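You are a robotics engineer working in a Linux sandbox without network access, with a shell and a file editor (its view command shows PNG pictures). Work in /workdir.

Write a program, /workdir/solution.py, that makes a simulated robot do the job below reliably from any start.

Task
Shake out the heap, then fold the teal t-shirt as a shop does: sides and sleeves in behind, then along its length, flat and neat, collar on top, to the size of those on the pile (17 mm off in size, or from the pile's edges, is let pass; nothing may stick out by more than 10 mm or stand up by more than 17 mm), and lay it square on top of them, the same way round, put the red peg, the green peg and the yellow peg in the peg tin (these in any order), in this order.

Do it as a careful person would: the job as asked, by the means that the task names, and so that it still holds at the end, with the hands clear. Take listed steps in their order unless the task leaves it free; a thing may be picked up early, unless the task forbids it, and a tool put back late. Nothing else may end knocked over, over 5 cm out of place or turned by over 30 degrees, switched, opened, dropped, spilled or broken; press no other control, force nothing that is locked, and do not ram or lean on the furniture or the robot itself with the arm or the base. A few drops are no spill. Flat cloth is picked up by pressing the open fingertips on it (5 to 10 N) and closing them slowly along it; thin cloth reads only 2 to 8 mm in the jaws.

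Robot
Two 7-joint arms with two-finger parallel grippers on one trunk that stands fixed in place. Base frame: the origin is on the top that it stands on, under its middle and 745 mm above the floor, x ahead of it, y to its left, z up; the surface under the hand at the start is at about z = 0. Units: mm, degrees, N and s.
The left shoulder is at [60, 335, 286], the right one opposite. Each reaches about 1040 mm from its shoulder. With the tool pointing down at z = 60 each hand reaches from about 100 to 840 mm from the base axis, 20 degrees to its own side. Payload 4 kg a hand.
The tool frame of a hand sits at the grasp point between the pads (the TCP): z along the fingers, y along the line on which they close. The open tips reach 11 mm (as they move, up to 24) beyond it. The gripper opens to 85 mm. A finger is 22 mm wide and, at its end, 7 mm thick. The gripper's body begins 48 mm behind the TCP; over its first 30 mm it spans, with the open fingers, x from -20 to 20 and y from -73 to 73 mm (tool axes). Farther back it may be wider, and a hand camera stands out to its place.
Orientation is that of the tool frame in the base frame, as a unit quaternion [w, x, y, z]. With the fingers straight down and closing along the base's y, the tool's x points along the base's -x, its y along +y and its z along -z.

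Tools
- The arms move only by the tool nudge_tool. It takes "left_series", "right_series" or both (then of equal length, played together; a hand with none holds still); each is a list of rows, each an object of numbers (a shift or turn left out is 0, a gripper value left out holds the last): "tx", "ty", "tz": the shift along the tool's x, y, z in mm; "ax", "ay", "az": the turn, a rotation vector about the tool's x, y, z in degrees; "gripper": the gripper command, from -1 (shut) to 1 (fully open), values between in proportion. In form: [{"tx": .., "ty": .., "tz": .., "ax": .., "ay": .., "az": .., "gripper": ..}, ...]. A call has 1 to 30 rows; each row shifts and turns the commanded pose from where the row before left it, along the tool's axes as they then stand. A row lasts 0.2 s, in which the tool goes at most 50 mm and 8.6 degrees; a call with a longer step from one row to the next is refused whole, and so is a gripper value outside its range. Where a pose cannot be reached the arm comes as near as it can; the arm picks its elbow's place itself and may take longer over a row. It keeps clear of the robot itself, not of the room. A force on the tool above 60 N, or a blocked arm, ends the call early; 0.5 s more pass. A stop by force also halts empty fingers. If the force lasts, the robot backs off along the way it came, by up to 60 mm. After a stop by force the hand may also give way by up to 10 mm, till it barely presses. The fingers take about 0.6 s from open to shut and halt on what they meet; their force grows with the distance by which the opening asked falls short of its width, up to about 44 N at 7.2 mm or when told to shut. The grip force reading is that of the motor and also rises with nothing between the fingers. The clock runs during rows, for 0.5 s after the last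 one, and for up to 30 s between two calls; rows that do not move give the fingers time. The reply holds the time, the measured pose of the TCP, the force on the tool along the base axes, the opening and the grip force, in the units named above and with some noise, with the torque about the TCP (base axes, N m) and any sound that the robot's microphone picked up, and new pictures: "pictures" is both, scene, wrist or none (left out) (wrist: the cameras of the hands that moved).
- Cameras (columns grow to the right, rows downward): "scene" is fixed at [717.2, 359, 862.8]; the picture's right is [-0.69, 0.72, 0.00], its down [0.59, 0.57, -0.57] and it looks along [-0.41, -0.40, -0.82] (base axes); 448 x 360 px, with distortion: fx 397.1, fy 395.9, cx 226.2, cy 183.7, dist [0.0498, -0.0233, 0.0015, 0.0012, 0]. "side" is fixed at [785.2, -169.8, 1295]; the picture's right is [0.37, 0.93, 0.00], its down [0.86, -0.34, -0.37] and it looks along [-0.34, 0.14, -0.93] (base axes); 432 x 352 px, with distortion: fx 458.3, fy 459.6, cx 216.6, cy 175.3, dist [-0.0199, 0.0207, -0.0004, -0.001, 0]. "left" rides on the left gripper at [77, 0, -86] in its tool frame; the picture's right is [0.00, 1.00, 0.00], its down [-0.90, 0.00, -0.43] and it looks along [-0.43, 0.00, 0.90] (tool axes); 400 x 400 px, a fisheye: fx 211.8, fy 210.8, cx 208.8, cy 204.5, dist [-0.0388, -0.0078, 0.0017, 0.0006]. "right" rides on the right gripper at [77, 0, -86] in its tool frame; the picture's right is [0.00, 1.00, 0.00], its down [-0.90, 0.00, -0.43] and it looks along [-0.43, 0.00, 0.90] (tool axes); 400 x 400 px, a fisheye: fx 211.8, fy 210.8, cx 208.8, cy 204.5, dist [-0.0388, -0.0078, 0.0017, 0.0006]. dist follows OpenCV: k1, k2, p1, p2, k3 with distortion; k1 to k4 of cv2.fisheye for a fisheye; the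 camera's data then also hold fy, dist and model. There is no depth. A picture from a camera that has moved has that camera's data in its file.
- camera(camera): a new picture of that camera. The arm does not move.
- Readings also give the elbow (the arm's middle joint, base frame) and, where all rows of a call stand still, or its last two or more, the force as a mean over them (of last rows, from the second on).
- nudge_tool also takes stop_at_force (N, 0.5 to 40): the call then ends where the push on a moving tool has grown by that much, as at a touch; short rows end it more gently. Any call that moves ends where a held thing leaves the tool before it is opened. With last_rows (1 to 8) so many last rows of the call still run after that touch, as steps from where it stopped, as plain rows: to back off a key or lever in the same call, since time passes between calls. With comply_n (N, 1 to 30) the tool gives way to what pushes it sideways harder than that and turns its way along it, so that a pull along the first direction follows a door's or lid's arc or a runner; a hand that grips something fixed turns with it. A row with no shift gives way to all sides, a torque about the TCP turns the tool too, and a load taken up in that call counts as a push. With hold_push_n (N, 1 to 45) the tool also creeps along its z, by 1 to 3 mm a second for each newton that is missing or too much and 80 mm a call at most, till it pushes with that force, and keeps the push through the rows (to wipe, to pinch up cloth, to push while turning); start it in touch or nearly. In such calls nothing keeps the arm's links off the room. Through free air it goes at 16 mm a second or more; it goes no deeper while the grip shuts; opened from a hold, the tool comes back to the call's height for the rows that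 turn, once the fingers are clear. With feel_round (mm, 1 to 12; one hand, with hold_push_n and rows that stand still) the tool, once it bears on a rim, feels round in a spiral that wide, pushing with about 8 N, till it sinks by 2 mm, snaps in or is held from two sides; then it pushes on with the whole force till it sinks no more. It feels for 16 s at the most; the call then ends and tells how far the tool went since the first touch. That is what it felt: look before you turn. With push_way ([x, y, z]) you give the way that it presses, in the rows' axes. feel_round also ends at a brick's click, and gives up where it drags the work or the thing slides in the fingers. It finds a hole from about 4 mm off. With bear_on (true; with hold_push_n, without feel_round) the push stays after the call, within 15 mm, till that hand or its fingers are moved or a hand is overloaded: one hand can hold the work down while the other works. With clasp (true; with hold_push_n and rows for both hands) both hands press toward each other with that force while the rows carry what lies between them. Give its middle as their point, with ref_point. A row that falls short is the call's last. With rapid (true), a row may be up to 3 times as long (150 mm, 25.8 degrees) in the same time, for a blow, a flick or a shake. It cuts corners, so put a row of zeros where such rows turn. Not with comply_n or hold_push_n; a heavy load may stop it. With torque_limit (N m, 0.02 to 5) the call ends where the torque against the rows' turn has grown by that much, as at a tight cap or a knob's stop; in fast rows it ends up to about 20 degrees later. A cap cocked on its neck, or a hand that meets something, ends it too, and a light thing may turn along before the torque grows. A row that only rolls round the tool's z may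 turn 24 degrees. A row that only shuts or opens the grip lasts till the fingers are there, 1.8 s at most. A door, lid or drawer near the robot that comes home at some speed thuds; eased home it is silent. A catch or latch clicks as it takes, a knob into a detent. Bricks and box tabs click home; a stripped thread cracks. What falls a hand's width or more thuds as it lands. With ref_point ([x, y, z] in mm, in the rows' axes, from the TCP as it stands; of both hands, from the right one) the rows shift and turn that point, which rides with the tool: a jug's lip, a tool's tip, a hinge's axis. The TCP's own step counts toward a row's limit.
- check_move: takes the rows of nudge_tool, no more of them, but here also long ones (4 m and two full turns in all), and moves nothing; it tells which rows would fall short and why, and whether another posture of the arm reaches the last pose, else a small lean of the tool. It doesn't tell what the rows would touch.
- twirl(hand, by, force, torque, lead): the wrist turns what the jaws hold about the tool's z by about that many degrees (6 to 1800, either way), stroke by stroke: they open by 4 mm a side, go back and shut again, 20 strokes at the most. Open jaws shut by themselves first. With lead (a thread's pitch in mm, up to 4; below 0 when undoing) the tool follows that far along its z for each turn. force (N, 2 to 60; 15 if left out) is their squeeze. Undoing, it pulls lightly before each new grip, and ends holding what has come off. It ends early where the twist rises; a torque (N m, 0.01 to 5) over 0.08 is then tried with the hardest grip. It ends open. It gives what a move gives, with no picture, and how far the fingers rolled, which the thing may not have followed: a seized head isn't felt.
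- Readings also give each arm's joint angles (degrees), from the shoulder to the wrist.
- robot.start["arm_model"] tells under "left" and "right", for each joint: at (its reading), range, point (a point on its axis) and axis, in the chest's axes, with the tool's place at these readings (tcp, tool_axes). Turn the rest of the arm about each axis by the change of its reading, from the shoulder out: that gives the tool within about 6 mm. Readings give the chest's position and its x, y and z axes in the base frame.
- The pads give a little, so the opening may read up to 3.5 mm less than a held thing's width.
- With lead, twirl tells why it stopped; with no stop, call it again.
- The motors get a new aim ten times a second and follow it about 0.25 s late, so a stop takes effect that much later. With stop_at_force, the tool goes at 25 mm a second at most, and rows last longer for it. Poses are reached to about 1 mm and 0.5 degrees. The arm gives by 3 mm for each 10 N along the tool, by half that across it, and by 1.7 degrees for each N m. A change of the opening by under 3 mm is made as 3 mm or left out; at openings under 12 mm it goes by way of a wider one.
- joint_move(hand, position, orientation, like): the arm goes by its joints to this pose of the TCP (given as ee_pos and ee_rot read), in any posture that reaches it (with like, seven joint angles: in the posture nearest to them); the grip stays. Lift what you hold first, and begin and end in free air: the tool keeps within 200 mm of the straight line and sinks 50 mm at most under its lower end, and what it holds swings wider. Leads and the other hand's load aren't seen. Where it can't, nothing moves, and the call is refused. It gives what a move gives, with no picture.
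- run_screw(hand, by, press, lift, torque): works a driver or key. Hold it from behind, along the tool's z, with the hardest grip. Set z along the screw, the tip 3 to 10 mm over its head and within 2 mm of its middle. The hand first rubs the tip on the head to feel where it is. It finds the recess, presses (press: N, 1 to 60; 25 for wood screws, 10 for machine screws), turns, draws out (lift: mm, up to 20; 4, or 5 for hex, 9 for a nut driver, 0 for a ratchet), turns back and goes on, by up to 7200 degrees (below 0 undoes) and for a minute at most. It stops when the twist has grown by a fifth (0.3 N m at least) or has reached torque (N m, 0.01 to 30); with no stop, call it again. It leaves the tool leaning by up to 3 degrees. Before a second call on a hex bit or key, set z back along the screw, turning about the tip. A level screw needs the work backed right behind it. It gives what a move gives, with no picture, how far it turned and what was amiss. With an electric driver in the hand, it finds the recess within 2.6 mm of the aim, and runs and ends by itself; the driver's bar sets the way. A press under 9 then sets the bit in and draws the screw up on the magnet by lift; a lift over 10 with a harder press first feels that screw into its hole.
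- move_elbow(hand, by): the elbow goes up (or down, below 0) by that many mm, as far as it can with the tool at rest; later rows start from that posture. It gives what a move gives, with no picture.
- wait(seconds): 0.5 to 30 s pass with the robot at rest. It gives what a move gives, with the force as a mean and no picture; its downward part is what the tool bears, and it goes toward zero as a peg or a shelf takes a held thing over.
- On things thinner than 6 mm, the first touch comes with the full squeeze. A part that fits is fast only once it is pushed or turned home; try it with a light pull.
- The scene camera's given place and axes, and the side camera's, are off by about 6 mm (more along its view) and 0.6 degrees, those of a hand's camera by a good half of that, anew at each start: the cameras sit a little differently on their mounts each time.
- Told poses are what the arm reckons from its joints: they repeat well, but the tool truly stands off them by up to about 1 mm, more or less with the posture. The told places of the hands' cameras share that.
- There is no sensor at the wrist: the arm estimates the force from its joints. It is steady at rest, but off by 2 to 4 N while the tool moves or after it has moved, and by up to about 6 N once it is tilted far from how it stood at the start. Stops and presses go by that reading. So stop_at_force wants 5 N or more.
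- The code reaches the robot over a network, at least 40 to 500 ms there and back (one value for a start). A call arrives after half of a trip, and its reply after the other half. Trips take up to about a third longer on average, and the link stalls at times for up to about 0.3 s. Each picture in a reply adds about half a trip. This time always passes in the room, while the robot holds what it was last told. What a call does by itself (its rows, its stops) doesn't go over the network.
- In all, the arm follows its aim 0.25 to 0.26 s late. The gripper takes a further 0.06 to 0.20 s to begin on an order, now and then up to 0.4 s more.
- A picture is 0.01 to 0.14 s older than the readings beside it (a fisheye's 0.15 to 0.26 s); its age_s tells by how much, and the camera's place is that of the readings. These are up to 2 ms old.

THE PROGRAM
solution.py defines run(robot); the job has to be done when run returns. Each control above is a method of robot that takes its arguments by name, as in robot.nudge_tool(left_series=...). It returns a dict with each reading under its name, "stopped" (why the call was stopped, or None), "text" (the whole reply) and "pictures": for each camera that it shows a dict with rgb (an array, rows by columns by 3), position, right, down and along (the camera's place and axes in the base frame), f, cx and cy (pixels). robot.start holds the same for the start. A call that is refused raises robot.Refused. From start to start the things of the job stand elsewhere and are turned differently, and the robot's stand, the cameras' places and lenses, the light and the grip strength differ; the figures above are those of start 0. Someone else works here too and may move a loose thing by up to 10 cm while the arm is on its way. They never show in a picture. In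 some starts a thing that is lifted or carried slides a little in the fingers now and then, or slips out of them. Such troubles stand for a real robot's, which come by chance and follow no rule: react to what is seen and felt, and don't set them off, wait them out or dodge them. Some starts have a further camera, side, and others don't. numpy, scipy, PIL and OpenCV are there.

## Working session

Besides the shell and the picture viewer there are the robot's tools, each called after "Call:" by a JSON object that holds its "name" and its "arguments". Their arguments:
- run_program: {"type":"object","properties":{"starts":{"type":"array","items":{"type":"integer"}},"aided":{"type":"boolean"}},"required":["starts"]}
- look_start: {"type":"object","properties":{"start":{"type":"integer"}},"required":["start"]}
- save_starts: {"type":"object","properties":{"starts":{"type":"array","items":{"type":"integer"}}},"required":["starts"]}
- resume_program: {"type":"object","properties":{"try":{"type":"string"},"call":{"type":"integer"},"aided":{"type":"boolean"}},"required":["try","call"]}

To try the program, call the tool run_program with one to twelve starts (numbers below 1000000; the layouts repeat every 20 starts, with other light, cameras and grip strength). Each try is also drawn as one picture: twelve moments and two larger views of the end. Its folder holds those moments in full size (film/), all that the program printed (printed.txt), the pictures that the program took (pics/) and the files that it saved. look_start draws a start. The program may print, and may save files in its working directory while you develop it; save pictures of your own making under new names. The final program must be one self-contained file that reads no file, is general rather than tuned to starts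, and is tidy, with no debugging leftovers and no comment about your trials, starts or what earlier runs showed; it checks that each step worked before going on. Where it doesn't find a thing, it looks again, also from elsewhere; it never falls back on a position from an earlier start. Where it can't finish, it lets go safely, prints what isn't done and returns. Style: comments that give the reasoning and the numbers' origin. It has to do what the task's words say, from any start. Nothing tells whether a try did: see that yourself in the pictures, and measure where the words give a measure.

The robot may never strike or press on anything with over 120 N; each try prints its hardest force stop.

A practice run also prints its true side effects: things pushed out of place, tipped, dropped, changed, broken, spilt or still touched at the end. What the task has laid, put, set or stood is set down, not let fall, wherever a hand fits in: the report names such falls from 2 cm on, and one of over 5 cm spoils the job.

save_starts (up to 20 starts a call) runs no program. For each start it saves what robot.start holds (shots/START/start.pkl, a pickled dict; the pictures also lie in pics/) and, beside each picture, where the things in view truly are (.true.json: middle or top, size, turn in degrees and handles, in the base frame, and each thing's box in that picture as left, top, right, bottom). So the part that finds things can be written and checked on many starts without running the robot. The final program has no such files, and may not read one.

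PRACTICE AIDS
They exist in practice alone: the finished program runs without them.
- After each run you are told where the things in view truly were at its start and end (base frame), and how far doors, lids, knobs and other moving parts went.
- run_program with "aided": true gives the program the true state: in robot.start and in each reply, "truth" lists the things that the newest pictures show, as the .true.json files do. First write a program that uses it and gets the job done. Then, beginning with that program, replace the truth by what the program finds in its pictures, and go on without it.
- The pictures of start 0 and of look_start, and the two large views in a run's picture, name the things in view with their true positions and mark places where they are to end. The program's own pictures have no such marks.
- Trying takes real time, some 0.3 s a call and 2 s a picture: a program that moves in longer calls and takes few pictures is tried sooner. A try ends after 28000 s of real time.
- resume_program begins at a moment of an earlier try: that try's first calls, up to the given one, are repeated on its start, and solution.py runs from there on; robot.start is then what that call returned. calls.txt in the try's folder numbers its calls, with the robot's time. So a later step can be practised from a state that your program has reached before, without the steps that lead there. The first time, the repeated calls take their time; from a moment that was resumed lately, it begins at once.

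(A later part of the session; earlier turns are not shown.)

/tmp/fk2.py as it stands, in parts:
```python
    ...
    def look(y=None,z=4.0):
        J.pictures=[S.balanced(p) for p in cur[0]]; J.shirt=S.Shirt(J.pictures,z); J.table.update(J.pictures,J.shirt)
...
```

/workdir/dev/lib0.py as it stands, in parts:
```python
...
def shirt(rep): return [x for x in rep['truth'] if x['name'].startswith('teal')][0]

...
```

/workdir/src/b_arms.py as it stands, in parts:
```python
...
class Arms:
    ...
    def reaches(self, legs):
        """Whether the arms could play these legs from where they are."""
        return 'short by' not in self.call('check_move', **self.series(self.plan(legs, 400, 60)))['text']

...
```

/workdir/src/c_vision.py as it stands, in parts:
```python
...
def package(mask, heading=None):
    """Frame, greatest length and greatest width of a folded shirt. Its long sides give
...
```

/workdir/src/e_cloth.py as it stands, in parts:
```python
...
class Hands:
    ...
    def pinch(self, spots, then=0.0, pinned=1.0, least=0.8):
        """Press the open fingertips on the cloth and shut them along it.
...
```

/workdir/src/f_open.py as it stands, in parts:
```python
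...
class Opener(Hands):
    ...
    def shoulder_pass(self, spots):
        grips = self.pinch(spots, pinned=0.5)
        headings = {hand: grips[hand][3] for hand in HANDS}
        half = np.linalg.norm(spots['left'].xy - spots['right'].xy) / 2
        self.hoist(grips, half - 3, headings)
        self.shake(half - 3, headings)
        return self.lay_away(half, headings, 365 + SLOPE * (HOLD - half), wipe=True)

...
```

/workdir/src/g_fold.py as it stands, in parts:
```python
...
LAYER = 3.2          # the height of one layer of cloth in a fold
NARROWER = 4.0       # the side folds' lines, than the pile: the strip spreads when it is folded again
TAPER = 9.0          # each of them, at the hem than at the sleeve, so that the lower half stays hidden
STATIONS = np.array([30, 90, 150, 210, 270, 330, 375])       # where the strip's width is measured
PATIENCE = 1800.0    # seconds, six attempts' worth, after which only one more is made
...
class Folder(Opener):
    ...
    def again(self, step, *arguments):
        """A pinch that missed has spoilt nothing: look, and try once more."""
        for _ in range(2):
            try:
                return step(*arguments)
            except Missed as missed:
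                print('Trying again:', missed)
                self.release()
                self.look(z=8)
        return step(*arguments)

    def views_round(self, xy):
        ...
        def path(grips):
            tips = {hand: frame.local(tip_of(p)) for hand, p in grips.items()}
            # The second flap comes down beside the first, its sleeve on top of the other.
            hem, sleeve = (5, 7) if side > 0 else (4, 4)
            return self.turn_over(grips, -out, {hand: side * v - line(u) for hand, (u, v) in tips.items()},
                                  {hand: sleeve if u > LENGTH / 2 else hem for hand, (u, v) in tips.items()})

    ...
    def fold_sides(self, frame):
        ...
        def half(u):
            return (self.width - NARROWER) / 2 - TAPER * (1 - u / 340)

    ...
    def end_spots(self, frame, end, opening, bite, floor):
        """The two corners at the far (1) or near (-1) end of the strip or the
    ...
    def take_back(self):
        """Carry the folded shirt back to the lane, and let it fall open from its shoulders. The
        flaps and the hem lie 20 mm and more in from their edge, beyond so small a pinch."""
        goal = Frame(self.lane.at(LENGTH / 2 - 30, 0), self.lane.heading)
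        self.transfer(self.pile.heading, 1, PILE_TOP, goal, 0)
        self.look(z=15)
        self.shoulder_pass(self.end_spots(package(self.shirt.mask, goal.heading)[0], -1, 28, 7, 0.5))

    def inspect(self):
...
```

```bash
cd /workdir; cat src/f_open.py; cat src/e_cloth.py
```

```text
# -------------------------------------------------------- opening the shirt

HOIST = 170.0        # how far up the lane the shirt is shaken
HIGH = 475.0         # and how high: clear of the table, by any two corners
HOLD = 125.0         # how far out the shoulders are held
PASSES = 20          # shakes at most, in one attempt

# The most that an open shirt may be amiss: in mm, and the percentage of it that is creased.
FLAT = {'narrow': 14, 'short': 14, 'skew': 25, 'ragged': 11, 'creased': 9}


class Opener(Hands):
    """Brings the shirt from any lie to open, face down, collar away."""

    def open_shirt(self):
        """Lift, shake and lay down till the shirt lies flat; gives its frame.
        Each pass frees the end that hangs, and keeps the folds of the end that it holds."""
        ends = None          # where the hands last let go; after a pass by two tips, the newer one first
        swap = None          # the hem's frame, if it was laid down for the hands to change places
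        tried = []           # corners that gave no hold
        history = []
        for count in range(PASSES):
            shirt = self.find_shirt()
            hem, width, miss = shirt.hem(swap)
            frame, faults = shirt.spread_out(hem)
            # An outline that misses the hem's shape by under 7 mm, or 14 where one is expected, is the hem.
            whole = miss < 7 and faults['short'] < 70
            ready = whole and not shirt.chest_up and self.in_lane(frame)
            # A small fault that many passes have not cured is let pass.
            flat = ready and all(faults[name] < limit * (1 + 0.15 * max(0, count - 7)) for name, limit in FLAT.items())
            shoulders = ready and self.shoulder_spots(frame)
            # A doubled sleeve adds two layers to the fold; it can drop free when the shirt hangs by its shoulders.
            if flat and (shirt.tucked(frame) < 15 or 'shoulders' in history or not shoulders):
                return frame
            try:
                spots = [self.corner_spot(hem, width, side) for side in (1, -1)]
                if self.table.tall[shirt.mask].mean() > 0.25:
                    history.append('fetch')
                    ends = swap = None
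                    self.fetch()
                elif shoulders and (flat or history[-1:] == ['hem']):
                    history.append('shoulders')
                    ends, swap = self.shoulder_pass(shoulders), None
                elif all(spots) and width > 265 and miss < (14 if swap else 6.5) and history[-4:] != ['hem'] * 4:
                    history.append('hem')
                    crossed = shirt.chest_up if whole else None
                    if swap:
                        crossed = np.linalg.norm(spots[0].xy - ends[0]) < np.linalg.norm(spots[1].xy - ends[0])
                    ends, swap = self.hem_pass(hem, spots, crossed)
                else:
                    history.append('tips')
                    spots = self.tip_spots(ends, tried) if len(tried) < 8 else {}
                    tried += [spot.xy for spot in spots.values()]
                    ends, swap, tried = self.tip_pass(spots, ends) if spots else self.fetch(), None, []
            except Trouble as trouble:
                print('Trying again:', trouble)
                if not isinstance(trouble, Missed):
                    ends = swap = None
                self.abandon()
        raise Trouble('the shirt would not lie open')

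    def find_shirt(self):
        """Over the lane, then to both sides of it. Even in a tight heap it covers 150 cm2."""
        for y in (None, 280, -280):
            self.look(y)
            if self.shirt.area > 15000:
                # The things round the lane may have been moved.
                self.lane = self.table.lane()
                return self.shirt
        raise Trouble('the teal shirt was not found')

    def in_lane(self, frame):
        """Near its place, the shoulders on the table, and room for a hand at each side."""
        ends = self.lane.local(frame.at([0, LENGTH], 0))
        return (abs(ends[:, 1]).max() < 50 and abs(ends[0, 0]) < 60
                and sample(self.table.room, frame.at(LENGTH - 25, [-72, 72])).min() > 4
                and all(self.table.cramped(Spot(frame.at(50, side * (WIDTH / 2 - 33)), frame.heading + 90)) < 2
                        for side in (1, -1)))

    def fetch(self):
        """Bring the shirt to the lane with one hand, when it lies on other things or
        offers no two corners. It is taken well inside its rim, at whatever height it is felt."""
        arms, shirt = self.arms, self.shirt
        inner = MAP[shirt.depth > min(32, shirt.depth.max() - 3)]
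        hand = HANDS[int(shirt.middle[1] < 0)]
        cost = (np.linalg.norm(inner - self.lane.at(0, 0), axis=1)
                + 5 * strain(hand, np.array([pose(xy, 60) for xy in inner])))
        spot = Spot(inner[cost.argmin()], 90)
        self.park(OTHER[hand])
        p = spot.poses(hand)[1][0]
        arms.move({hand: [(shifted(p, dz=200), spot.opening), shifted(p, dz=110)]})
        spot.floor += max(0, arms.touch_down(hand, p[2])[2] - p[2] - 1)
        p = self.pinch({hand: spot}, pinned=0)[hand]
        arms.move({hand: [shifted(p, dz=60), tip_pose(hand, spot.xy, 480, p[3])]}, step=30)
        self.abandon()

    def corner_spot(self, hem, width, side):
        """Across the hem, 14 mm in from the side seam, so that both layers come."""
        u, v = hem.local(self.shirt.rim).T
        near = np.hypot(u, v - side * width / 2) < 90
        corner = np.argmax(np.where(near, side * v - u, -999))
        for inward in range(14, 45, 6) if near.any() else ():
            start = hem.at(u[corner] + 60, v[corner] - side * inward)
            edge = self.shirt.edge(start, -way(hem.heading), 90)
            spot = Spot(start - (edge - 10) * way(hem.heading), hem.heading + 180, freedom=30)
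            if not self.table.cramped(spot):
                return spot
        return None

    def hem_pass(self, hem, spots, wanted):
        """Lift by the hem, shake, and lay down again towards the robot.

        The face on top stays on top if the left hand has the hem's left corner,
        and is turned under if the hands are crossed over. Where the wrong face
        would come up, the hem is laid down a quarter turn on instead, so that
        the hands can change places.
        """
        options = []
        for crossed in (False, True):
            held = dict(zip(HANDS, spots[::-1] if crossed else spots))
            then = wrap(self.lane.heading - hem.heading + 180 * crossed)
            wrong = wanted is not None and crossed != wanted
            options.append((pinch_poses(held, then)[0] + 8 * max(0, abs(then) - 110) + 150 * wrong, held, then, wrong))
        _, held, then, wrong = min(options, key=lambda option: option[0])
        # Under 2.3 mm the jaws have only one of the hem's two layers.
        grips = self.pinch(held, then, pinned=0.5, least=2.3)
        headings = {hand: grips[hand][3] + then for hand in HANDS}
        half = WIDTH / 2 - 15
        self.hoist(grips, half - 4, headings)
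        picture = self.shake(half - 4, headings)
        if wrong or (wanted is None and self.print_shows(picture)):
            return self.lay_across(half, headings)
        # The shoulders come down beyond their place, so that they are dragged flat; the wipe drags 30 mm more.
        self.carry([self.pair(LENGTH + 65, 0, 410, half, headings, lean=15), self.pair(120, 0, 40, half, headings),
                    self.pair(45, 0, 9, half, headings), self.pair(45, 0, 6, half - 2, headings)])
        return self.let_lie(-way(self.lane.heading)), None

    def print_shows(self, picture):
        """Whether the print is seen on the far face of the hanging shirt, which would come up."""
        v, z = np.meshgrid(np.arange(-130, 130, CELL), np.arange(70, 330, CELL))
        uv = project(picture, np.dstack([self.lane.at(HOIST, v), z])).astype(np.float32)
        rgb = cv2.remap(picture['rgb'], uv[..., 0], uv[..., 1], cv2.INTER_LINEAR)
        within = ndimage.binary_fill_holes(morph(coloured(rgb, 'teal'), cv2.MORPH_CLOSE, 8))
        return (coloured(rgb, 'print') & within).sum() * CELL ** 2 > 400

    def shoulder_spots(self, frame):
        spots = {}
        for hand in HANDS:
            start = frame.at(300, SIDE[hand] * HOLD)
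            edge = self.shirt.edge(start, way(frame.heading), 150)
            spots[hand] = Spot(start + (edge - 10) * way(frame.heading), frame.heading, freedom=15)
        return None if any(self.table.cramped(spot) for spot in spots.values()) else spots

    def shoulder_pass(self, spots):
        grips = self.pinch(spots, pinned=0.5)
        headings = {hand: grips[hand][3] for hand in HANDS}
        half = np.linalg.norm(spots['left'].xy - spots['right'].xy) / 2
        self.hoist(grips, half - 3, headings)
        self.shake(half - 3, headings)
        return self.lay_away(half, headings, 365 + SLOPE * (HOLD - half), wipe=True)

    def tip_spots(self, ends, tried):
        """Two sharp corners far apart. After a lay that showed no hem, they are the corner
        that hung lowest and the newer of the two that were held: what hangs lowest is a
        true corner of the shirt, so that both soon are."""
        shirt = self.shirt
        found = []
        # Failing corners, any place on the rim will do, rated a little worse than a straight edge.
        places = shirt.tips() + [(xy, 0.62) for xy in shirt.rim[::20]]
        for xy, share in places:
            outward = shirt.outward(xy)
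            for bite in (14, 24):
                spot = Spot(xy - bite * outward, bearing(outward), freedom=15)
                if not self.table.cramped(spot):
                    again = sum(np.linalg.norm(spot.xy - old) < 12 for old in tried)
                    reach = {hand: spot.poses(hand)[0][0] for hand in HANDS}
                    found.append((spot, 400 * share + bite + 40 * again, reach))
                    break
        options = []
        for left, left_cost, left_reach in found:
            for right, right_cost, right_reach in found:
                span = left.xy - right.xy
                distance, aslant = np.linalg.norm(span), abs(wrap(bearing(span) - 90))
                # Hands in file need more room than hands abreast.
                if distance < 150 + max(0, aslant - 45) or aslant > 100:
                    continue
                cost = (left_cost + right_cost + 0.7 * (left_reach['left'] + right_reach['right'])
                        - min(distance, 330) + 0.2 * aslant)
                if ends is not None:
                    # One far from the line that was held, the other on it and near the newer end.
                    off = abs(Frame(ends[0], bearing(ends[1] - ends[0])).local([left.xy, right.xy])[:, 1])
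                    kept = np.linalg.norm([left.xy, right.xy] - ends[0], axis=1).min()
                    cost += -1.3 * min(off.max(), 170) + 0.5 * off.min() + 0.7 * min(kept, 250)
                options.append((cost, {'left': left, 'right': right}))
        for _, spots in sorted(options, key=lambda option: option[0])[:12]:
            poses = pinch_poses(spots)[1]
            half = np.linalg.norm(spots['left'].xy - spots['right'].xy) / 2
            path = approach(poses) + [self.pair(HOIST, 0, HIGH, half, dict.fromkeys(HANDS, self.lane.heading), lean=15)]
            if gaps(*(p[None] for p in poses.values())) > 20 and self.arms.reaches(together(path)):
                return spots
        return {}

    def tip_pass(self, spots, before):
        """Lift by two corners, draw them apart till the cloth is taut, shake, lay down."""
        grips = self.pinch(spots, pinned=0.3)
        half = np.linalg.norm(grips['left'][:2] - grips['right'][:2]) / 2
        headings = dict.fromkeys(HANDS, self.lane.heading)
        self.hoist(grips, half, headings)

        def pull():
            return (self.arms.force('right') - self.arms.force('left'))[:2] @ way(self.lane.heading + 90) / 2

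        # No two points of the shirt lie more than 540 mm apart; it stretches by 3 mm a newton.
        while pull() < 4 and half < 265:
            half += 25 if half < 190 else 15
            self.carry([self.pair(HOIST, 0, HIGH, half, headings, lean=15)], loaded=True)
            self.check_grip()
        # Slack again, else the shake would pluck it from the fingers.
        half -= 6 + np.clip(1.6 * (pull() - 2.5), 0, 20)
        self.shake(half, headings)
        # A wide span is from sleeve to sleeve, and the hem hangs 340 mm below it.
        ends = self.lay_away(half, headings, 340 if half > 175 else 420)
        moved = [min(np.linalg.norm(spots[hand].xy - end) for end in before or ends) for hand in HANDS]
        return ends if moved[0] > moved[1] else ends[::-1]

    def hoist(self, grips, half, headings):
        self.carry([{hand: shifted(p, dz=45) for hand, p in grips.items()},
                    self.pair(HOIST, 0, HIGH, half, headings, lean=15)])
        self.check_grip()

    def shake(self, half, headings):
        self.carry([self.pair(HOIST, 0, HIGH + dz, half, headings, lean=15) for dz in (0, -80, 20, -80, 20, 0)],
                   step=140, rapid=True, pictures='scene')
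        self.check_grip()
        return balanced(self.arms.read['pictures']['scene'])

    def lay_away(self, half, headings, hanging, wipe=False):
        """Up the lane. The lower edge comes down at a flat angle, which keeps it
        from curling; nearer than x = 185 the cloth would swing against the trunk."""
        first, last = max(-80, 185 - self.lane.origin[0]), min(hanging + 20, LENGTH - 55)
        # The hands draw together at the end if they would come down on something.
        spans = np.arange(half, 60, -5)
        room = sample(self.table.room, self.lane.at(np.array([[[last]], [[last - 70]]]), np.array([[1], [-1]]) * spans))
        fits = spans[room.min((0, 1)) > 28]
        narrow = fits[0] if len(fits) else min(half, 130)
        self.carry([self.pair(first, 0, hanging + 25, half, headings, lean=15),
                    self.pair(first + 190, 0, hanging - 100, half, headings, lean=8),
                    self.pair(last - 120, 0, 110, half, headings),
                    self.pair(last - 35, 0, 30, narrow, headings), self.pair(last, 0, 7, narrow - 2, headings)])
        return self.let_lie(way(self.lane.heading) if wipe else None)

    def across(self, half, headings, turn):
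        """The way to lay the hem along the lane, on the side nearer to both arms.
        The arms pass each other only low down, so the turn is ended there."""
        side = -1 if self.lane.at(HOIST, 0)[1] > 0 else 1
        stations = ((-60, 440, 0.4), (-120, 240, 0.9), (80, 35, 1.0), (105, 7, 1.0))
        return side, [self.pair(165, side * v, z, half, {hand: headings[hand] + share * turn for hand in HANDS},
                                share * turn) for v, z, share in stations]

    def lay_across(self, half, headings):
        for turn in (-90, 90) if self.lane.at(HOIST, 0)[1] > 0 else (90, -90):
            side, path = self.across(half, headings, turn)
            if self.arms.reaches(together(path)):
                break
        self.carry(path)
        ends = self.let_lie(side * way(self.lane.heading + 90), 22)
        return ends, Frame(np.mean(ends, 0), self.lane.heading - 90 * side)

    def let_lie(self, outward, wipe=45):
        ends = [self.arms.position(hand)[:2] for hand in HANDS]
        self.release(wipe=None if outward is None else wipe * outward)
        return ends


# ------------------------------------------------------------ handling cloth

class Spot:
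    """A place to pinch: the point between the fingertips, the bearing out of the cloth along
    which they close, how far that may be turned and, if it matters, the camera's side."""

    def __init__(self, xy, outward, opening=40.0, freedom=0.0, floor=0.5, camera=None):
        self.xy, self.outward, self.opening = np.asarray(xy, float), outward, opening
        self.freedom, self.floor = freedom, floor
        self.headings = wrap(outward + np.array([90, 270])) if camera is None else np.array([camera])

    def poses(self, hand, then=0.0):
        """The costs and the poses that have both fingertips on the floor, best first.

        The wrist must be free to turn by then degrees afterwards. The hand may
        lean only about the line of closing, else one fingertip would lift; less
        far towards the camera's side, where the camera would meet the table.
        """
        lean = np.arange(-30, 46, 3.0)
        c, s = way(lean)
        reach = tip_reach(self.opening)
        costs, poses = [], []
        for slew in np.arange(-self.freedom, self.freedom + 1, 15.0):
            for heading in self.headings + slew:
                # The pad, 22 mm wide, lands on its corner when it leans.
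                xy, z = self.xy - np.outer((reach - 8) * s, way(heading)), self.floor + reach * c + 11 * abs(s)
                poses.append(np.c_[xy, z, 0 * lean + heading, np.outer(lean, way(heading))])
                # Upright is best; a roll of over 135 degrees from mid-range nears the wrist's end.
                wound = abs(heading + then + 25 * SIDE[hand])
                costs.append(abs(lean) + 2 * strain(hand, poses[-1]) + 0.4 * abs(slew) + 0.03 * abs(heading + then / 2)
                             + 2 * max(0, wound - 135) + 6 * abs(heading - unwound(hand, self.xy, heading, 150)))
        costs, poses = np.concatenate(costs), np.concatenate(poses)
        best = np.argsort(costs)[:120]
        return costs[best], poses[best]


def pinch_poses(spots, then=0.0):
    """The cost and the poses of the best pinches that keep the hands 30 mm apart."""
    costs, poses = zip(*(spot.poses(hand, then) for hand, spot in spots.items()))
    total = costs[0] if len(spots) == 1 else costs[0][:, None] + costs[1] + 8 * np.maximum(0, 30 - gaps(*poses))
    best = np.unravel_index(total.argmin(), total.shape)
    return total.min(), {hand: options[i] for hand, options, i in zip(spots, poses, best)}


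def approach(poses):
    """The way down to pinches, from 130 mm above them."""
    return [{hand: eased(hand, shifted(p, dz=130)) for hand, p in poses.items()},
            {hand: shifted(p, dz=14) for hand, p in poses.items()}]


def wiped(hand, p, wipe):
    """Poses that draw the fingertips along the cloth from p, and then lift them."""
    tip = tip_of(p)
    out = tip_pose(hand, tip[:2] + wipe, tip[2], p[3], p[4:])
    return out, eased(hand, shifted(out, dz=70))


def together(path):
    """Poses of both hands, one pair after the other, as legs."""
    return {hand: [poses[hand] for poses in path] for hand in path[0]}


class Hands:
    """Looking, pinching, carrying and letting go."""

    def __init__(self, robot):
        self.arms = Arms(robot)
        self.table = Table()
        self.lane = None
        self.shirt = None
        self.pictures = []               # of the last look with both hands
        self.picture = None              # of the last look with one
        self.errors = {hand: np.zeros(3) for hand in HANDS}

    def photo(self, hand):
        return corrected(balanced(self.arms.read['pictures'][hand]), self.arms.rotation(hand), self.errors[hand])

    def calibrate(self):
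        """Turned about the upright through its own lens, a hand camera must see
        the same table. By how much it does not, tells how far off it sits."""
        shots, turns = [], []
        for heading in (55, -55):
            self.arms.travel({hand: pose([465, SIDE[hand] * 130] - 77 * way(heading), 400, heading)
                              for hand in HANDS}, 'wrist')
            shots.append({hand: self.photo(hand) for hand in HANDS})
            turns.append(attitude(pose((0, 0), 0, heading)).as_matrix()[:2, :2])
        for hand in HANDS:
            error = np.linalg.solve(turns[1] - turns[0], displacement(shots[0][hand], shots[1][hand]))
            # The told error is about 4 mm and 0.4 degrees, 5 mm in all; thrice that is a false match.
            if np.linalg.norm(error) < 16:
                self.errors[hand][:2] += error

    def look(self, y=None, z=4.0):
        """Both hand cameras from 400 mm up: each sees the whole lane past its fingers."""
        arms = self.arms
        y = self.lane.at(LENGTH / 2, 0)[1] if y is None else y
        posts = {hand: eased(hand, pose([390, y + SIDE[hand] * 135], 400)) for hand in HANDS}
        arms.travel(posts, 'wrist')
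        self.pictures = [self.photo(hand) for hand in HANDS]
        for hand in HANDS:
            # The upper arm's roll creeps from move to move, till the elbows get in the way.
            if abs(arms.joints(hand)[2]) > 20:
                arms.repose(hand, posts[hand])
        self.shirt = Shirt(self.pictures, z)
        self.table.update(self.pictures, self.shirt)

    def view_from_above(self, xy, z):
        """The right hand's picture, with its camera over xy and its TCP at height z."""
        self.arms.travel({'right': eased('right', pose(xy - [70, 0], z))}, 'wrist')
        self.picture = self.photo('right')
        return self.picture

    def park(self, hand):
        self.arms.travel({hand: HOME[hand]})

    def pinch(self, spots, then=0.0, pinned=1.0, least=0.8):
        """Press the open fingertips on the cloth and shut them along it.

        Pinned, the hand moves in as the jaws shut, so that the inner finger
        stands still and the cloth behind it is not dragged.
        """
        arms = self.arms
        poses = pinch_poses(spots, then)[1]
        arms.move({hand: [(p, spots[hand].opening) for p in leg] for hand, leg in together(approach(poses)).items()})
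        free = {hand: arms.force(hand)[2] for hand in poses}
        arms.move({hand: [(p, None, 2)] for hand, p in poses.items()}, loaded=True)
        legs = {}
        for hand, spot in spots.items():
            # The arm gives 0.3 mm a newton; 5 to 10 N are wanted.
            push = arms.force(hand)[2] - free[hand]
            p = shifted(poses[hand], dz=0.3 * (max(push, 0) - np.clip(push, 4, 8)))
            closing = way(wrap(p[3] + 90, 180, middle=spot.outward))
            legs[hand] = []
            for left in (0.8, 0.6, 0.4, 0.2, 0.0):
                inward = -closing * (1 - left) * (spot.opening / 2 - 2) * pinned
                rise = tip_reach(left * spot.opening) - tip_reach(spot.opening)
                legs[hand].append((shifted(p, *inward, rise), left * spot.opening))
            legs[hand].append((legs[hand][-1][0], 0, 3))
        arms.insist(legs, loaded=True)
        for hand in spots:
            if not self.holding(hand) or arms.opening(hand) < least:
                raise Missed('the %s hand got too little cloth' % hand)
        return {hand: arms.goal[hand] for hand in spots}

    def holding(self, hand):
        """Empty jaws read 0; cloth reads 2 to 8 mm, a wad of it more."""
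        return 0.8 < self.arms.opening(hand) < 27

    def check_grip(self):
        for hand in HANDS:
            if not self.holding(hand):
                raise Trouble('the cloth has slipped from the %s hand' % hand)

    def release(self, hands=HANDS, opening=34, wipe=None):
        """Open, and draw the fingers out along themselves. A pinch leaves a ridge;
        a wipe (mm, out of the cloth) strokes it flat with the inner finger."""
        legs = {}
        for hand in hands:
            p = self.arms.goal[hand]
            if wipe is None:
                out = shifted(p, *(-45 * pointing(p)))
                legs[hand] = [(shifted(p, dz=2), opening), (shifted(p, dz=4), opening, 2), out,
                              eased(hand, shifted(out, dz=45))]
            else:
                out, up = wiped(hand, p, wipe)
                legs[hand] = [(shifted(p, dz=2), opening), (shifted(p, *(4 * unit(wipe)), 1), opening, 2),
                              (out, opening, 4), up]
        self.arms.insist(legs)

    def pair(self, u, v, z, half, headings, turn=0.0, lean=0.0):
        """Poses with the fingertips round a point of the lane, half to each side of it.
        With turn 0 they stand abreast; lean sets the wrists apart, which want 180 mm."""
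        line = way(self.lane.heading + 90 + turn)
        lean = max(lean, (90 - half) / 4)
        poses = {}
        for hand in HANDS:
            xy = self.lane.at(u, v) + SIDE[hand] * half * line
            poses[hand] = tip_pose(hand, xy, z, unwound(hand, xy, headings[hand], 145), -SIDE[hand] * lean * line)
        return poses

    def carry(self, path, **options):
        self.arms.move(together(path), **options)

    def abandon(self):
        """After a mishap: lay down in the lane whatever the hands still hold. It is
        lifted clear first, so that it sweeps nothing along, and drawn out as it comes down."""
        arms = self.arms
        for _ in range(3):
            try:
                held = [hand for hand in HANDS if self.holding(hand)]
                if any(tip_of(arms.goal[hand])[2] > 50 for hand in held):
                    self.carry([{hand: eased(hand, shifted(p, dz=max(0, 300 - p[2])))
                                 for hand, p in arms.goal.items()}])
                    headings = {hand: np.clip(arms.goal[hand][3], -90, 90) for hand in HANDS}
                    if len(held) == 2:
                        # Nearer together than they are, for taut cloth would snap back when let go.
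                        half = np.linalg.norm(arms.position('left') - arms.position('right')) / 2 - 30
                        path = [self.pair(u, 0, z, np.clip(half, 70, 140), headings, lean=6)
                                for u, z in ((340, 460), (20, 12))]
                    else:
                        side, idle = SIDE[held[0]], OTHER[held[0]]
                        path = [dict(self.pair(u, -side * 150, z, 150, headings), **{idle: shifted(HOME[idle], dz=100)})
                                for u, z in ((120, 500), (340, 490), (20, 12))]
                    self.carry(path)
                # Jaws that read empty may still have a thread of cloth.
                shut = [hand for hand in HANDS if arms.opening(hand) < 27]
                if shut:
                    self.release(shut)
                return
            except Trouble as trouble:
                print('Trying again:', trouble)
```

```bash
cd /workdir; cp -r src old/src_run016; python3 - <<'E'
import sys
sys.path.insert(0,'dev')
def sub(f,a,b):
    s=open(f).read(); assert s.count(a)==1,(f,a,s.count(a)); open(f,'w').write(s.replace(a,b))
G='src/g_fold.py'; F='src/f_open.py'
sub(G,'''NARROWER = 4.0       # the side folds' lines, than the pile: the strip spreads when it is folded again
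TAPER = 9.0          # each of them, at the hem than at the sleeve, so that the lower half stays hidden
''','''TAPER = 9.0          # a side fold lies farther in at the hem than at the sleeve, so that the lower half stays hidden
''')
sub(G,'return (self.width - NARROWER) / 2 - TAPER * (1 - u / 340)','return self.width / 2 - TAPER * (1 - u / 340)')
sub(G,'''        """Carry the folded shirt back to the lane, and let it fall open from its shoulders. The
        flaps and the hem lie 20 mm and more in from their edge, beyond so small a pinch."""
''','''        """Carry the folded shirt back to the lane, and let it fall open from its shoulders.
        The flaps and the hem lie farther in from that edge than so small a pinch reaches."""
''')
sub(G,'''        self.look(z=15)
        self.shoulder_pass(self.end_spots(package(self.shirt.mask, goal.heading)[0], -1, 28, 7, 0.5))
''','''        self.look(z=8)
        self.again(lambda: self.shoulder_pass(self.end_spots(package(self.shirt.mask, goal.heading)[0], -1, 34, 9, 0.5)))
''')
sub(F,'''        # Under 2.3 mm the jaws have only one of the hem's two layers.
        grips = self.pinch(held, then, pinned=0.5, least=2.3)
''','''        # The hem's two layers read 2.2 mm and more; with less, the jaws may have only one of them.
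        grips = self.pinch(held, then, pinned=0.5, least=2.15)
''')
E
awk 'length>120{print FILENAME": "FNR": "length}' src/*.py; cat src/i_job.py; cat src/h_pegs.py
```

```text
src/g_fold.py: 234: 121


# ------------------------------------------------------------------ the job

class Job(PegPacker):

    stacked = False

    def survey(self):
        """Calibrate the hand cameras, map the table and choose the lane."""
        # The hands start with their cameras towards the robot; they swing round where they have room.
        apart = {hand: pose([400, SIDE[hand] * 210], 380, self.arms.goal[hand][3]) for hand in HANDS}
        self.arms.travel(apart)
        for hand in HANDS:
            self.arms.repose(hand, pose(apart[hand], 380))
        self.calibrate()
        for y in (-150, 150):
            self.look(y)
        self.lane = self.table.lane()

    def do_shirt(self):
        self.survey()
        try:
            self.stack_shirt()
            self.stacked = True
        finally:
            self.abandon()

    def check_shirt(self):
        """The pegs were handled close to the pile."""
        if self.stacked:
            self.strictness = 1.0
            self.accept(self.inspect())

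    def clear_hands(self):
        self.arms.travel(HOME)


def run(robot):
    job = Job(robot)
    for name, step in (('folding and stacking the shirt', job.do_shirt),
                       ('putting the pegs in the tin', job.pack_pegs),
                       ('leaving the shirt neat on the pile', job.check_shirt),
                       ('drawing the hands back', job.clear_hands)):
        try:
            step()
        except Trouble as trouble:
            print('Not done: %s, because %s' % (name, trouble))


# --------------------------------------------------------------------- pegs

PEG_LENGTH = 90.0
TIN = (125.0, 90.0)      # outside; its walls are 3 mm thick
TIN_FLOOR, TIN_RIM = 13.0, 44.0
CARRY = 60.0             # height of the fingertips with a peg: just over the rim, so that a slip falls little


def peg_cells(picture, name, z):
    """Cells of a peg's colour, and the cells of which that can be told: in view, and
    away from the shirts and the tray, whose edges can look alike."""
    rgb, valid = flatten(picture, z)
    large = morph(coloured(rgb, 'teal') | coloured(rgb, 'pink') | coloured(rgb, 'orange'), cv2.MORPH_OPEN, 10)
    valid &= ~morph(large & valid, cv2.MORPH_DILATE, 12)
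    return coloured(rgb, name) & valid, valid


def find_peg(picture, name, z=14.0):
    """The peg's frame, or None: the best place for a bar of its colour with none
    of that colour round it, which tells it from the red carpet too."""
    mask, valid = peg_cells(picture, name, z)
    # A peg is 90 by 15 mm: the bar lies within it, the flanks and ends just outside.
    offsets = np.stack(np.meshgrid(*[np.arange(-70, 71, CELL)] * 2, indexing='ij'), -1)
    options = []
    for heading in np.arange(0, 180, 7.5):
        u, v = abs(np.moveaxis(turned(offsets, -heading), -1, 0))
        bar, flanks, ends = ((part / part.sum()).astype(np.float32) for part in (
            (u < 40) & (v < 4.5), (u < 40) & (abs(v - 16) < 3), (abs(u - 61) < 6) & (v < 6)))
        score = (cv2.filter2D(mask.astype(np.float32), -1, bar)
                 - cv2.filter2D((mask | ~valid).astype(np.float32), -1, 1.3 * flanks + 0.4 * ends))
        options.append((score.max(), heading, MAP.reshape(-1, 2)[score.argmax()]))
    score, heading, middle = max(options, key=lambda option: option[0])
    # The slot between its legs, and its shade, may take more than half of the colour.
    if score < 0.35:
        return None
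    u, v = Frame(middle, heading).local(MAP[mask]).T
    own = (abs(u) < 56) & (abs(v) < 11)
    slope, offset = np.polyfit(u[own], v[own], 1)
    along = (u[own].min() + u[own].max()) / 2 if np.ptp(u[own]) < PEG_LENGTH + 10 else 0.0
    return Frame(Frame(middle, heading).at(along, offset + slope * along), heading + np.degrees(np.arctan(slope)))


def find_tin(picture, slack):
    """The tin's frame, u along it, or None. Seen aslant, its side adds to its
    outline, for which slack (mm) allows."""
    rgb, valid = flatten(picture, TIN_RIM)
    blue = morph(coloured(rgb, 'blue') & valid, cv2.MORPH_OPEN, 2)
    labels, count = ndimage.label(morph(blue, cv2.MORPH_CLOSE, 14))
    for label in range(1, count + 1):
        box = cv2.boxPoints(cv2.minAreaRect(MAP[labels == label].astype(np.float32)))
        long, short = sorted((box[1] - box[0], box[2] - box[1]), key=np.linalg.norm, reverse=True)
        excess = np.linalg.norm([long, short], axis=1) + CELL - TIN
        if (excess > -12).all() and (excess < slack).all():
            return Frame(box.mean(0), wrap(bearing(long), 180))
    return None


class PegPacker(Folder):
    """Puts the pegs in the tin with the right hand, on whose side they lie."""

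    def __init__(self, robot):
        super().__init__(robot)
        self.tin = None
        self.pegs = {}                   # where each was seen from above the tin, if at all
        self.packed = {}

    def search(self, find, near=None):
        """Look where a thing was last seen, then all over the table; what is
        found from high up is looked at again from 240 mm straight above it."""
        if near is not None:
            found = find(self.view_from_above(near, 155))
            if found and np.linalg.norm(found.origin - near) < 40:
                return found
        for xy in ((580, -380), (580, -60), (330, -480), (330, -120), (470, 200)):
            found = find(self.view_from_above(np.array(xy, float), 320))
            if found:
                found = find(self.view_from_above(found.origin, 155))
            if found:
                return found
        return None

    def locate_tin(self):
        self.tin = self.search(lambda picture: find_tin(picture, 40), self.tin and self.tin.origin)
        if self.tin is None:
            raise Trouble('the peg tin was not found')

    def in_tin(self, peg):
        """Both ends within the walls; a peg that leans on the rim has one beyond them."""
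        ends = self.tin.local(peg.at(np.array([-1, 1]) * (PEG_LENGTH / 2 - 3), 0))
        return (abs(ends) < np.array(TIN) / 2 - 2).all()

    def pegs_outside(self):
        self.locate_tin()
        self.pegs = {name: find_peg(self.picture, name, TIN_FLOOR + 8) for name in PEGS}
        self.packed = {name: peg for name, peg in self.pegs.items() if peg and self.in_tin(peg)}
        return [name for name in PEGS if name not in self.packed]

    def pack_pegs(self):
        """One after the other, till all three are seen in the tin; each gets four tries."""
        self.park('left')
        for attempt in range(12):
            outside = self.pegs_outside()
            if not outside:
                return
            name = outside[attempt % len(outside)]
            try:
                self.pick_peg(name)
                self.put_peg(name)
            except Trouble as trouble:
                print('Trying again:', trouble)
                self.set_down()
        raise Trouble('not in the tin: the %s peg' % ', the '.join(self.pegs_outside()))

    def has_peg(self):
        """A peg is 15 mm thick, and the pads give by up to 3.5 mm."""
        return 6 < self.arms.opening('right') < 20

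    def pick_peg(self, name):
        arms = self.arms
        peg = self.search(lambda picture: find_peg(picture, name), self.pegs[name] and self.pegs[name].origin)
        if peg is None:
            raise Trouble('the %s peg was not found' % name)
        # Of the two ways round, the one nearer to the tin's, with the camera rather away from the pile.
        heading = wrap(peg.heading, 180, middle=self.tin.heading / 3)
        # 30 mm leaves 7 mm a side for the camera's error, and fits between a peg and its neighbours.
        p = Spot(peg.origin, heading + 90, 30, floor=0, camera=heading).poses('right')[1][0]
        arms.move({'right': [(shifted(p, dz=CARRY + 20), 30), shifted(p, dz=30)]})
        lowest = p[2] - 1
        p = arms.touch_down('right', lowest)
        # A peg beside the 9 mm board lies below the finger that has landed on the board. It is
        # nudged away 6 mm at a time, no farther than need be, for the table's edge may be near.
        away = self.bare_side(peg)
        for _ in range(5):
            if away is not None and p[2] > lowest + 6:
                p = shifted(p, dz=1.5)
                arms.move({'right': [p, (shifted(p, *(9 * away)), None, 3), shifted(p, *(6 * away))]})
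                p = arms.touch_down('right', lowest)
        # The fingertips reach out as they shut, and must not jam on the top.
        p = shifted(p, dz=2.5)
        arms.move({'right': [p, (p, 0), (p, 0, 2)]})
        if self.has_peg():
            arms.move({'right': [shifted(p, dz=CARRY - tip_of(p)[2])]}, step=20)
        if not self.has_peg():
            raise Trouble('the %s peg is not in the fingers' % name)

    def bare_side(self, peg):
        """The way to the side of a peg that has more bare wood, if that comes right up to it."""
        wood = wooden(flatten(self.picture, 5)[0])
        shares = [sample(wood, peg.at(np.arange(-10, 11, 4.0), side * np.arange(13, 34, 4.0)[:, None])).mean(1)
                  for side in (1, -1)]
        side = int(shares[1].sum() > shares[0].sum())
        return way(peg.heading + 90 - 180 * side) if shares[side][0] > 0.7 else None

    def off_pile(self, poses):
        """How near a peg that is held in these poses comes to the pile."""
        if self.pile is None:
            return np.inf
        ends = np.array([tip_of(p)[:2] + end * PEG_LENGTH / 2 * way(p[3]) for p in poses for end in (-1, 0, 1)])
        beyond = abs(self.pile.local(ends)) - [self.length / 2, self.width / 2]
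        return np.linalg.norm(np.maximum(beyond, 0), axis=1).min()

    def put_peg(self, name):
        arms = self.arms
        grip = arms.goal['right']
        lean = grip[4:] @ way(grip[3])
        # First with the camera, 77 mm from the tool, over the tin: that may have been moved, and the
        # peg may have slid. The peg is carried lower than the pile is high, so it keeps 35 mm from it.
        views = [tip_pose('right', self.tin.origin - 77 * way(heading), CARRY, heading, lean * way(heading))
                 for heading in range(-90, 91, 15)]
        p = min(views, key=lambda view: abs(view[3] - self.tin.heading)
                + 10 * max(0, 35 - self.off_pile(np.linspace(grip, view, 9)[1:])))
        heading = p[3]
        arms.move({'right': [p]}, step=30, pictures='wrist')
        picture = self.photo('right')
        tin = find_tin(picture, 14)
        if tin is None or not self.has_peg():
            raise Trouble('the tin has moved, or the peg has slipped')
        self.tin = tin
        u, v = Frame(tip_of(p)[:2], heading).local(MAP[peg_cells(picture, name, CARRY + 6)[0]]).T
        end = u[(abs(v) < 10) & (u < 75)]
        slid = np.clip(end.max() - PEG_LENGTH / 2, -20, 20) if len(end) else 0.0
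        # The walls leave 18 mm to either side of the middle for a peg and the opening fingers.
        taken = [tin.local(peg.origin)[1] for peg in self.packed.values()]
        slot = max((18, -18, 0), key=lambda v: min([abs(v - other) for other in taken], default=0))
        heading = wrap(tin.heading, 180, middle=heading)
        p = tip_pose('right', tin.at(0, slot) - slid * way(heading), CARRY, heading, lean * way(heading))
        arms.move({'right': [p, shifted(p, dz=TIN_RIM + 6 - CARRY)]}, step=30)
        p = arms.touch_down('right', p[2] - CARRY + TIN_FLOOR + 1)
        self.let_peg_go(p)

    def let_peg_go(self, p):
        """24 mm free the peg and keep the fingers off the tin's walls."""
        p = shifted(p, dz=1.5)
        self.arms.insist({'right': [(p, 24), (p, 24, 2), (shifted(p, dz=70), 24, 3)]})

    def set_down(self):
        """After a mishap: a peg still held goes back on whatever is beneath it."""
        try:
            p = self.arms.touch_down('right', tip_reach(0)) if self.has_peg() else self.arms.goal['right']
            self.let_peg_go(p)
        except Trouble as trouble:
            print(trouble)
```

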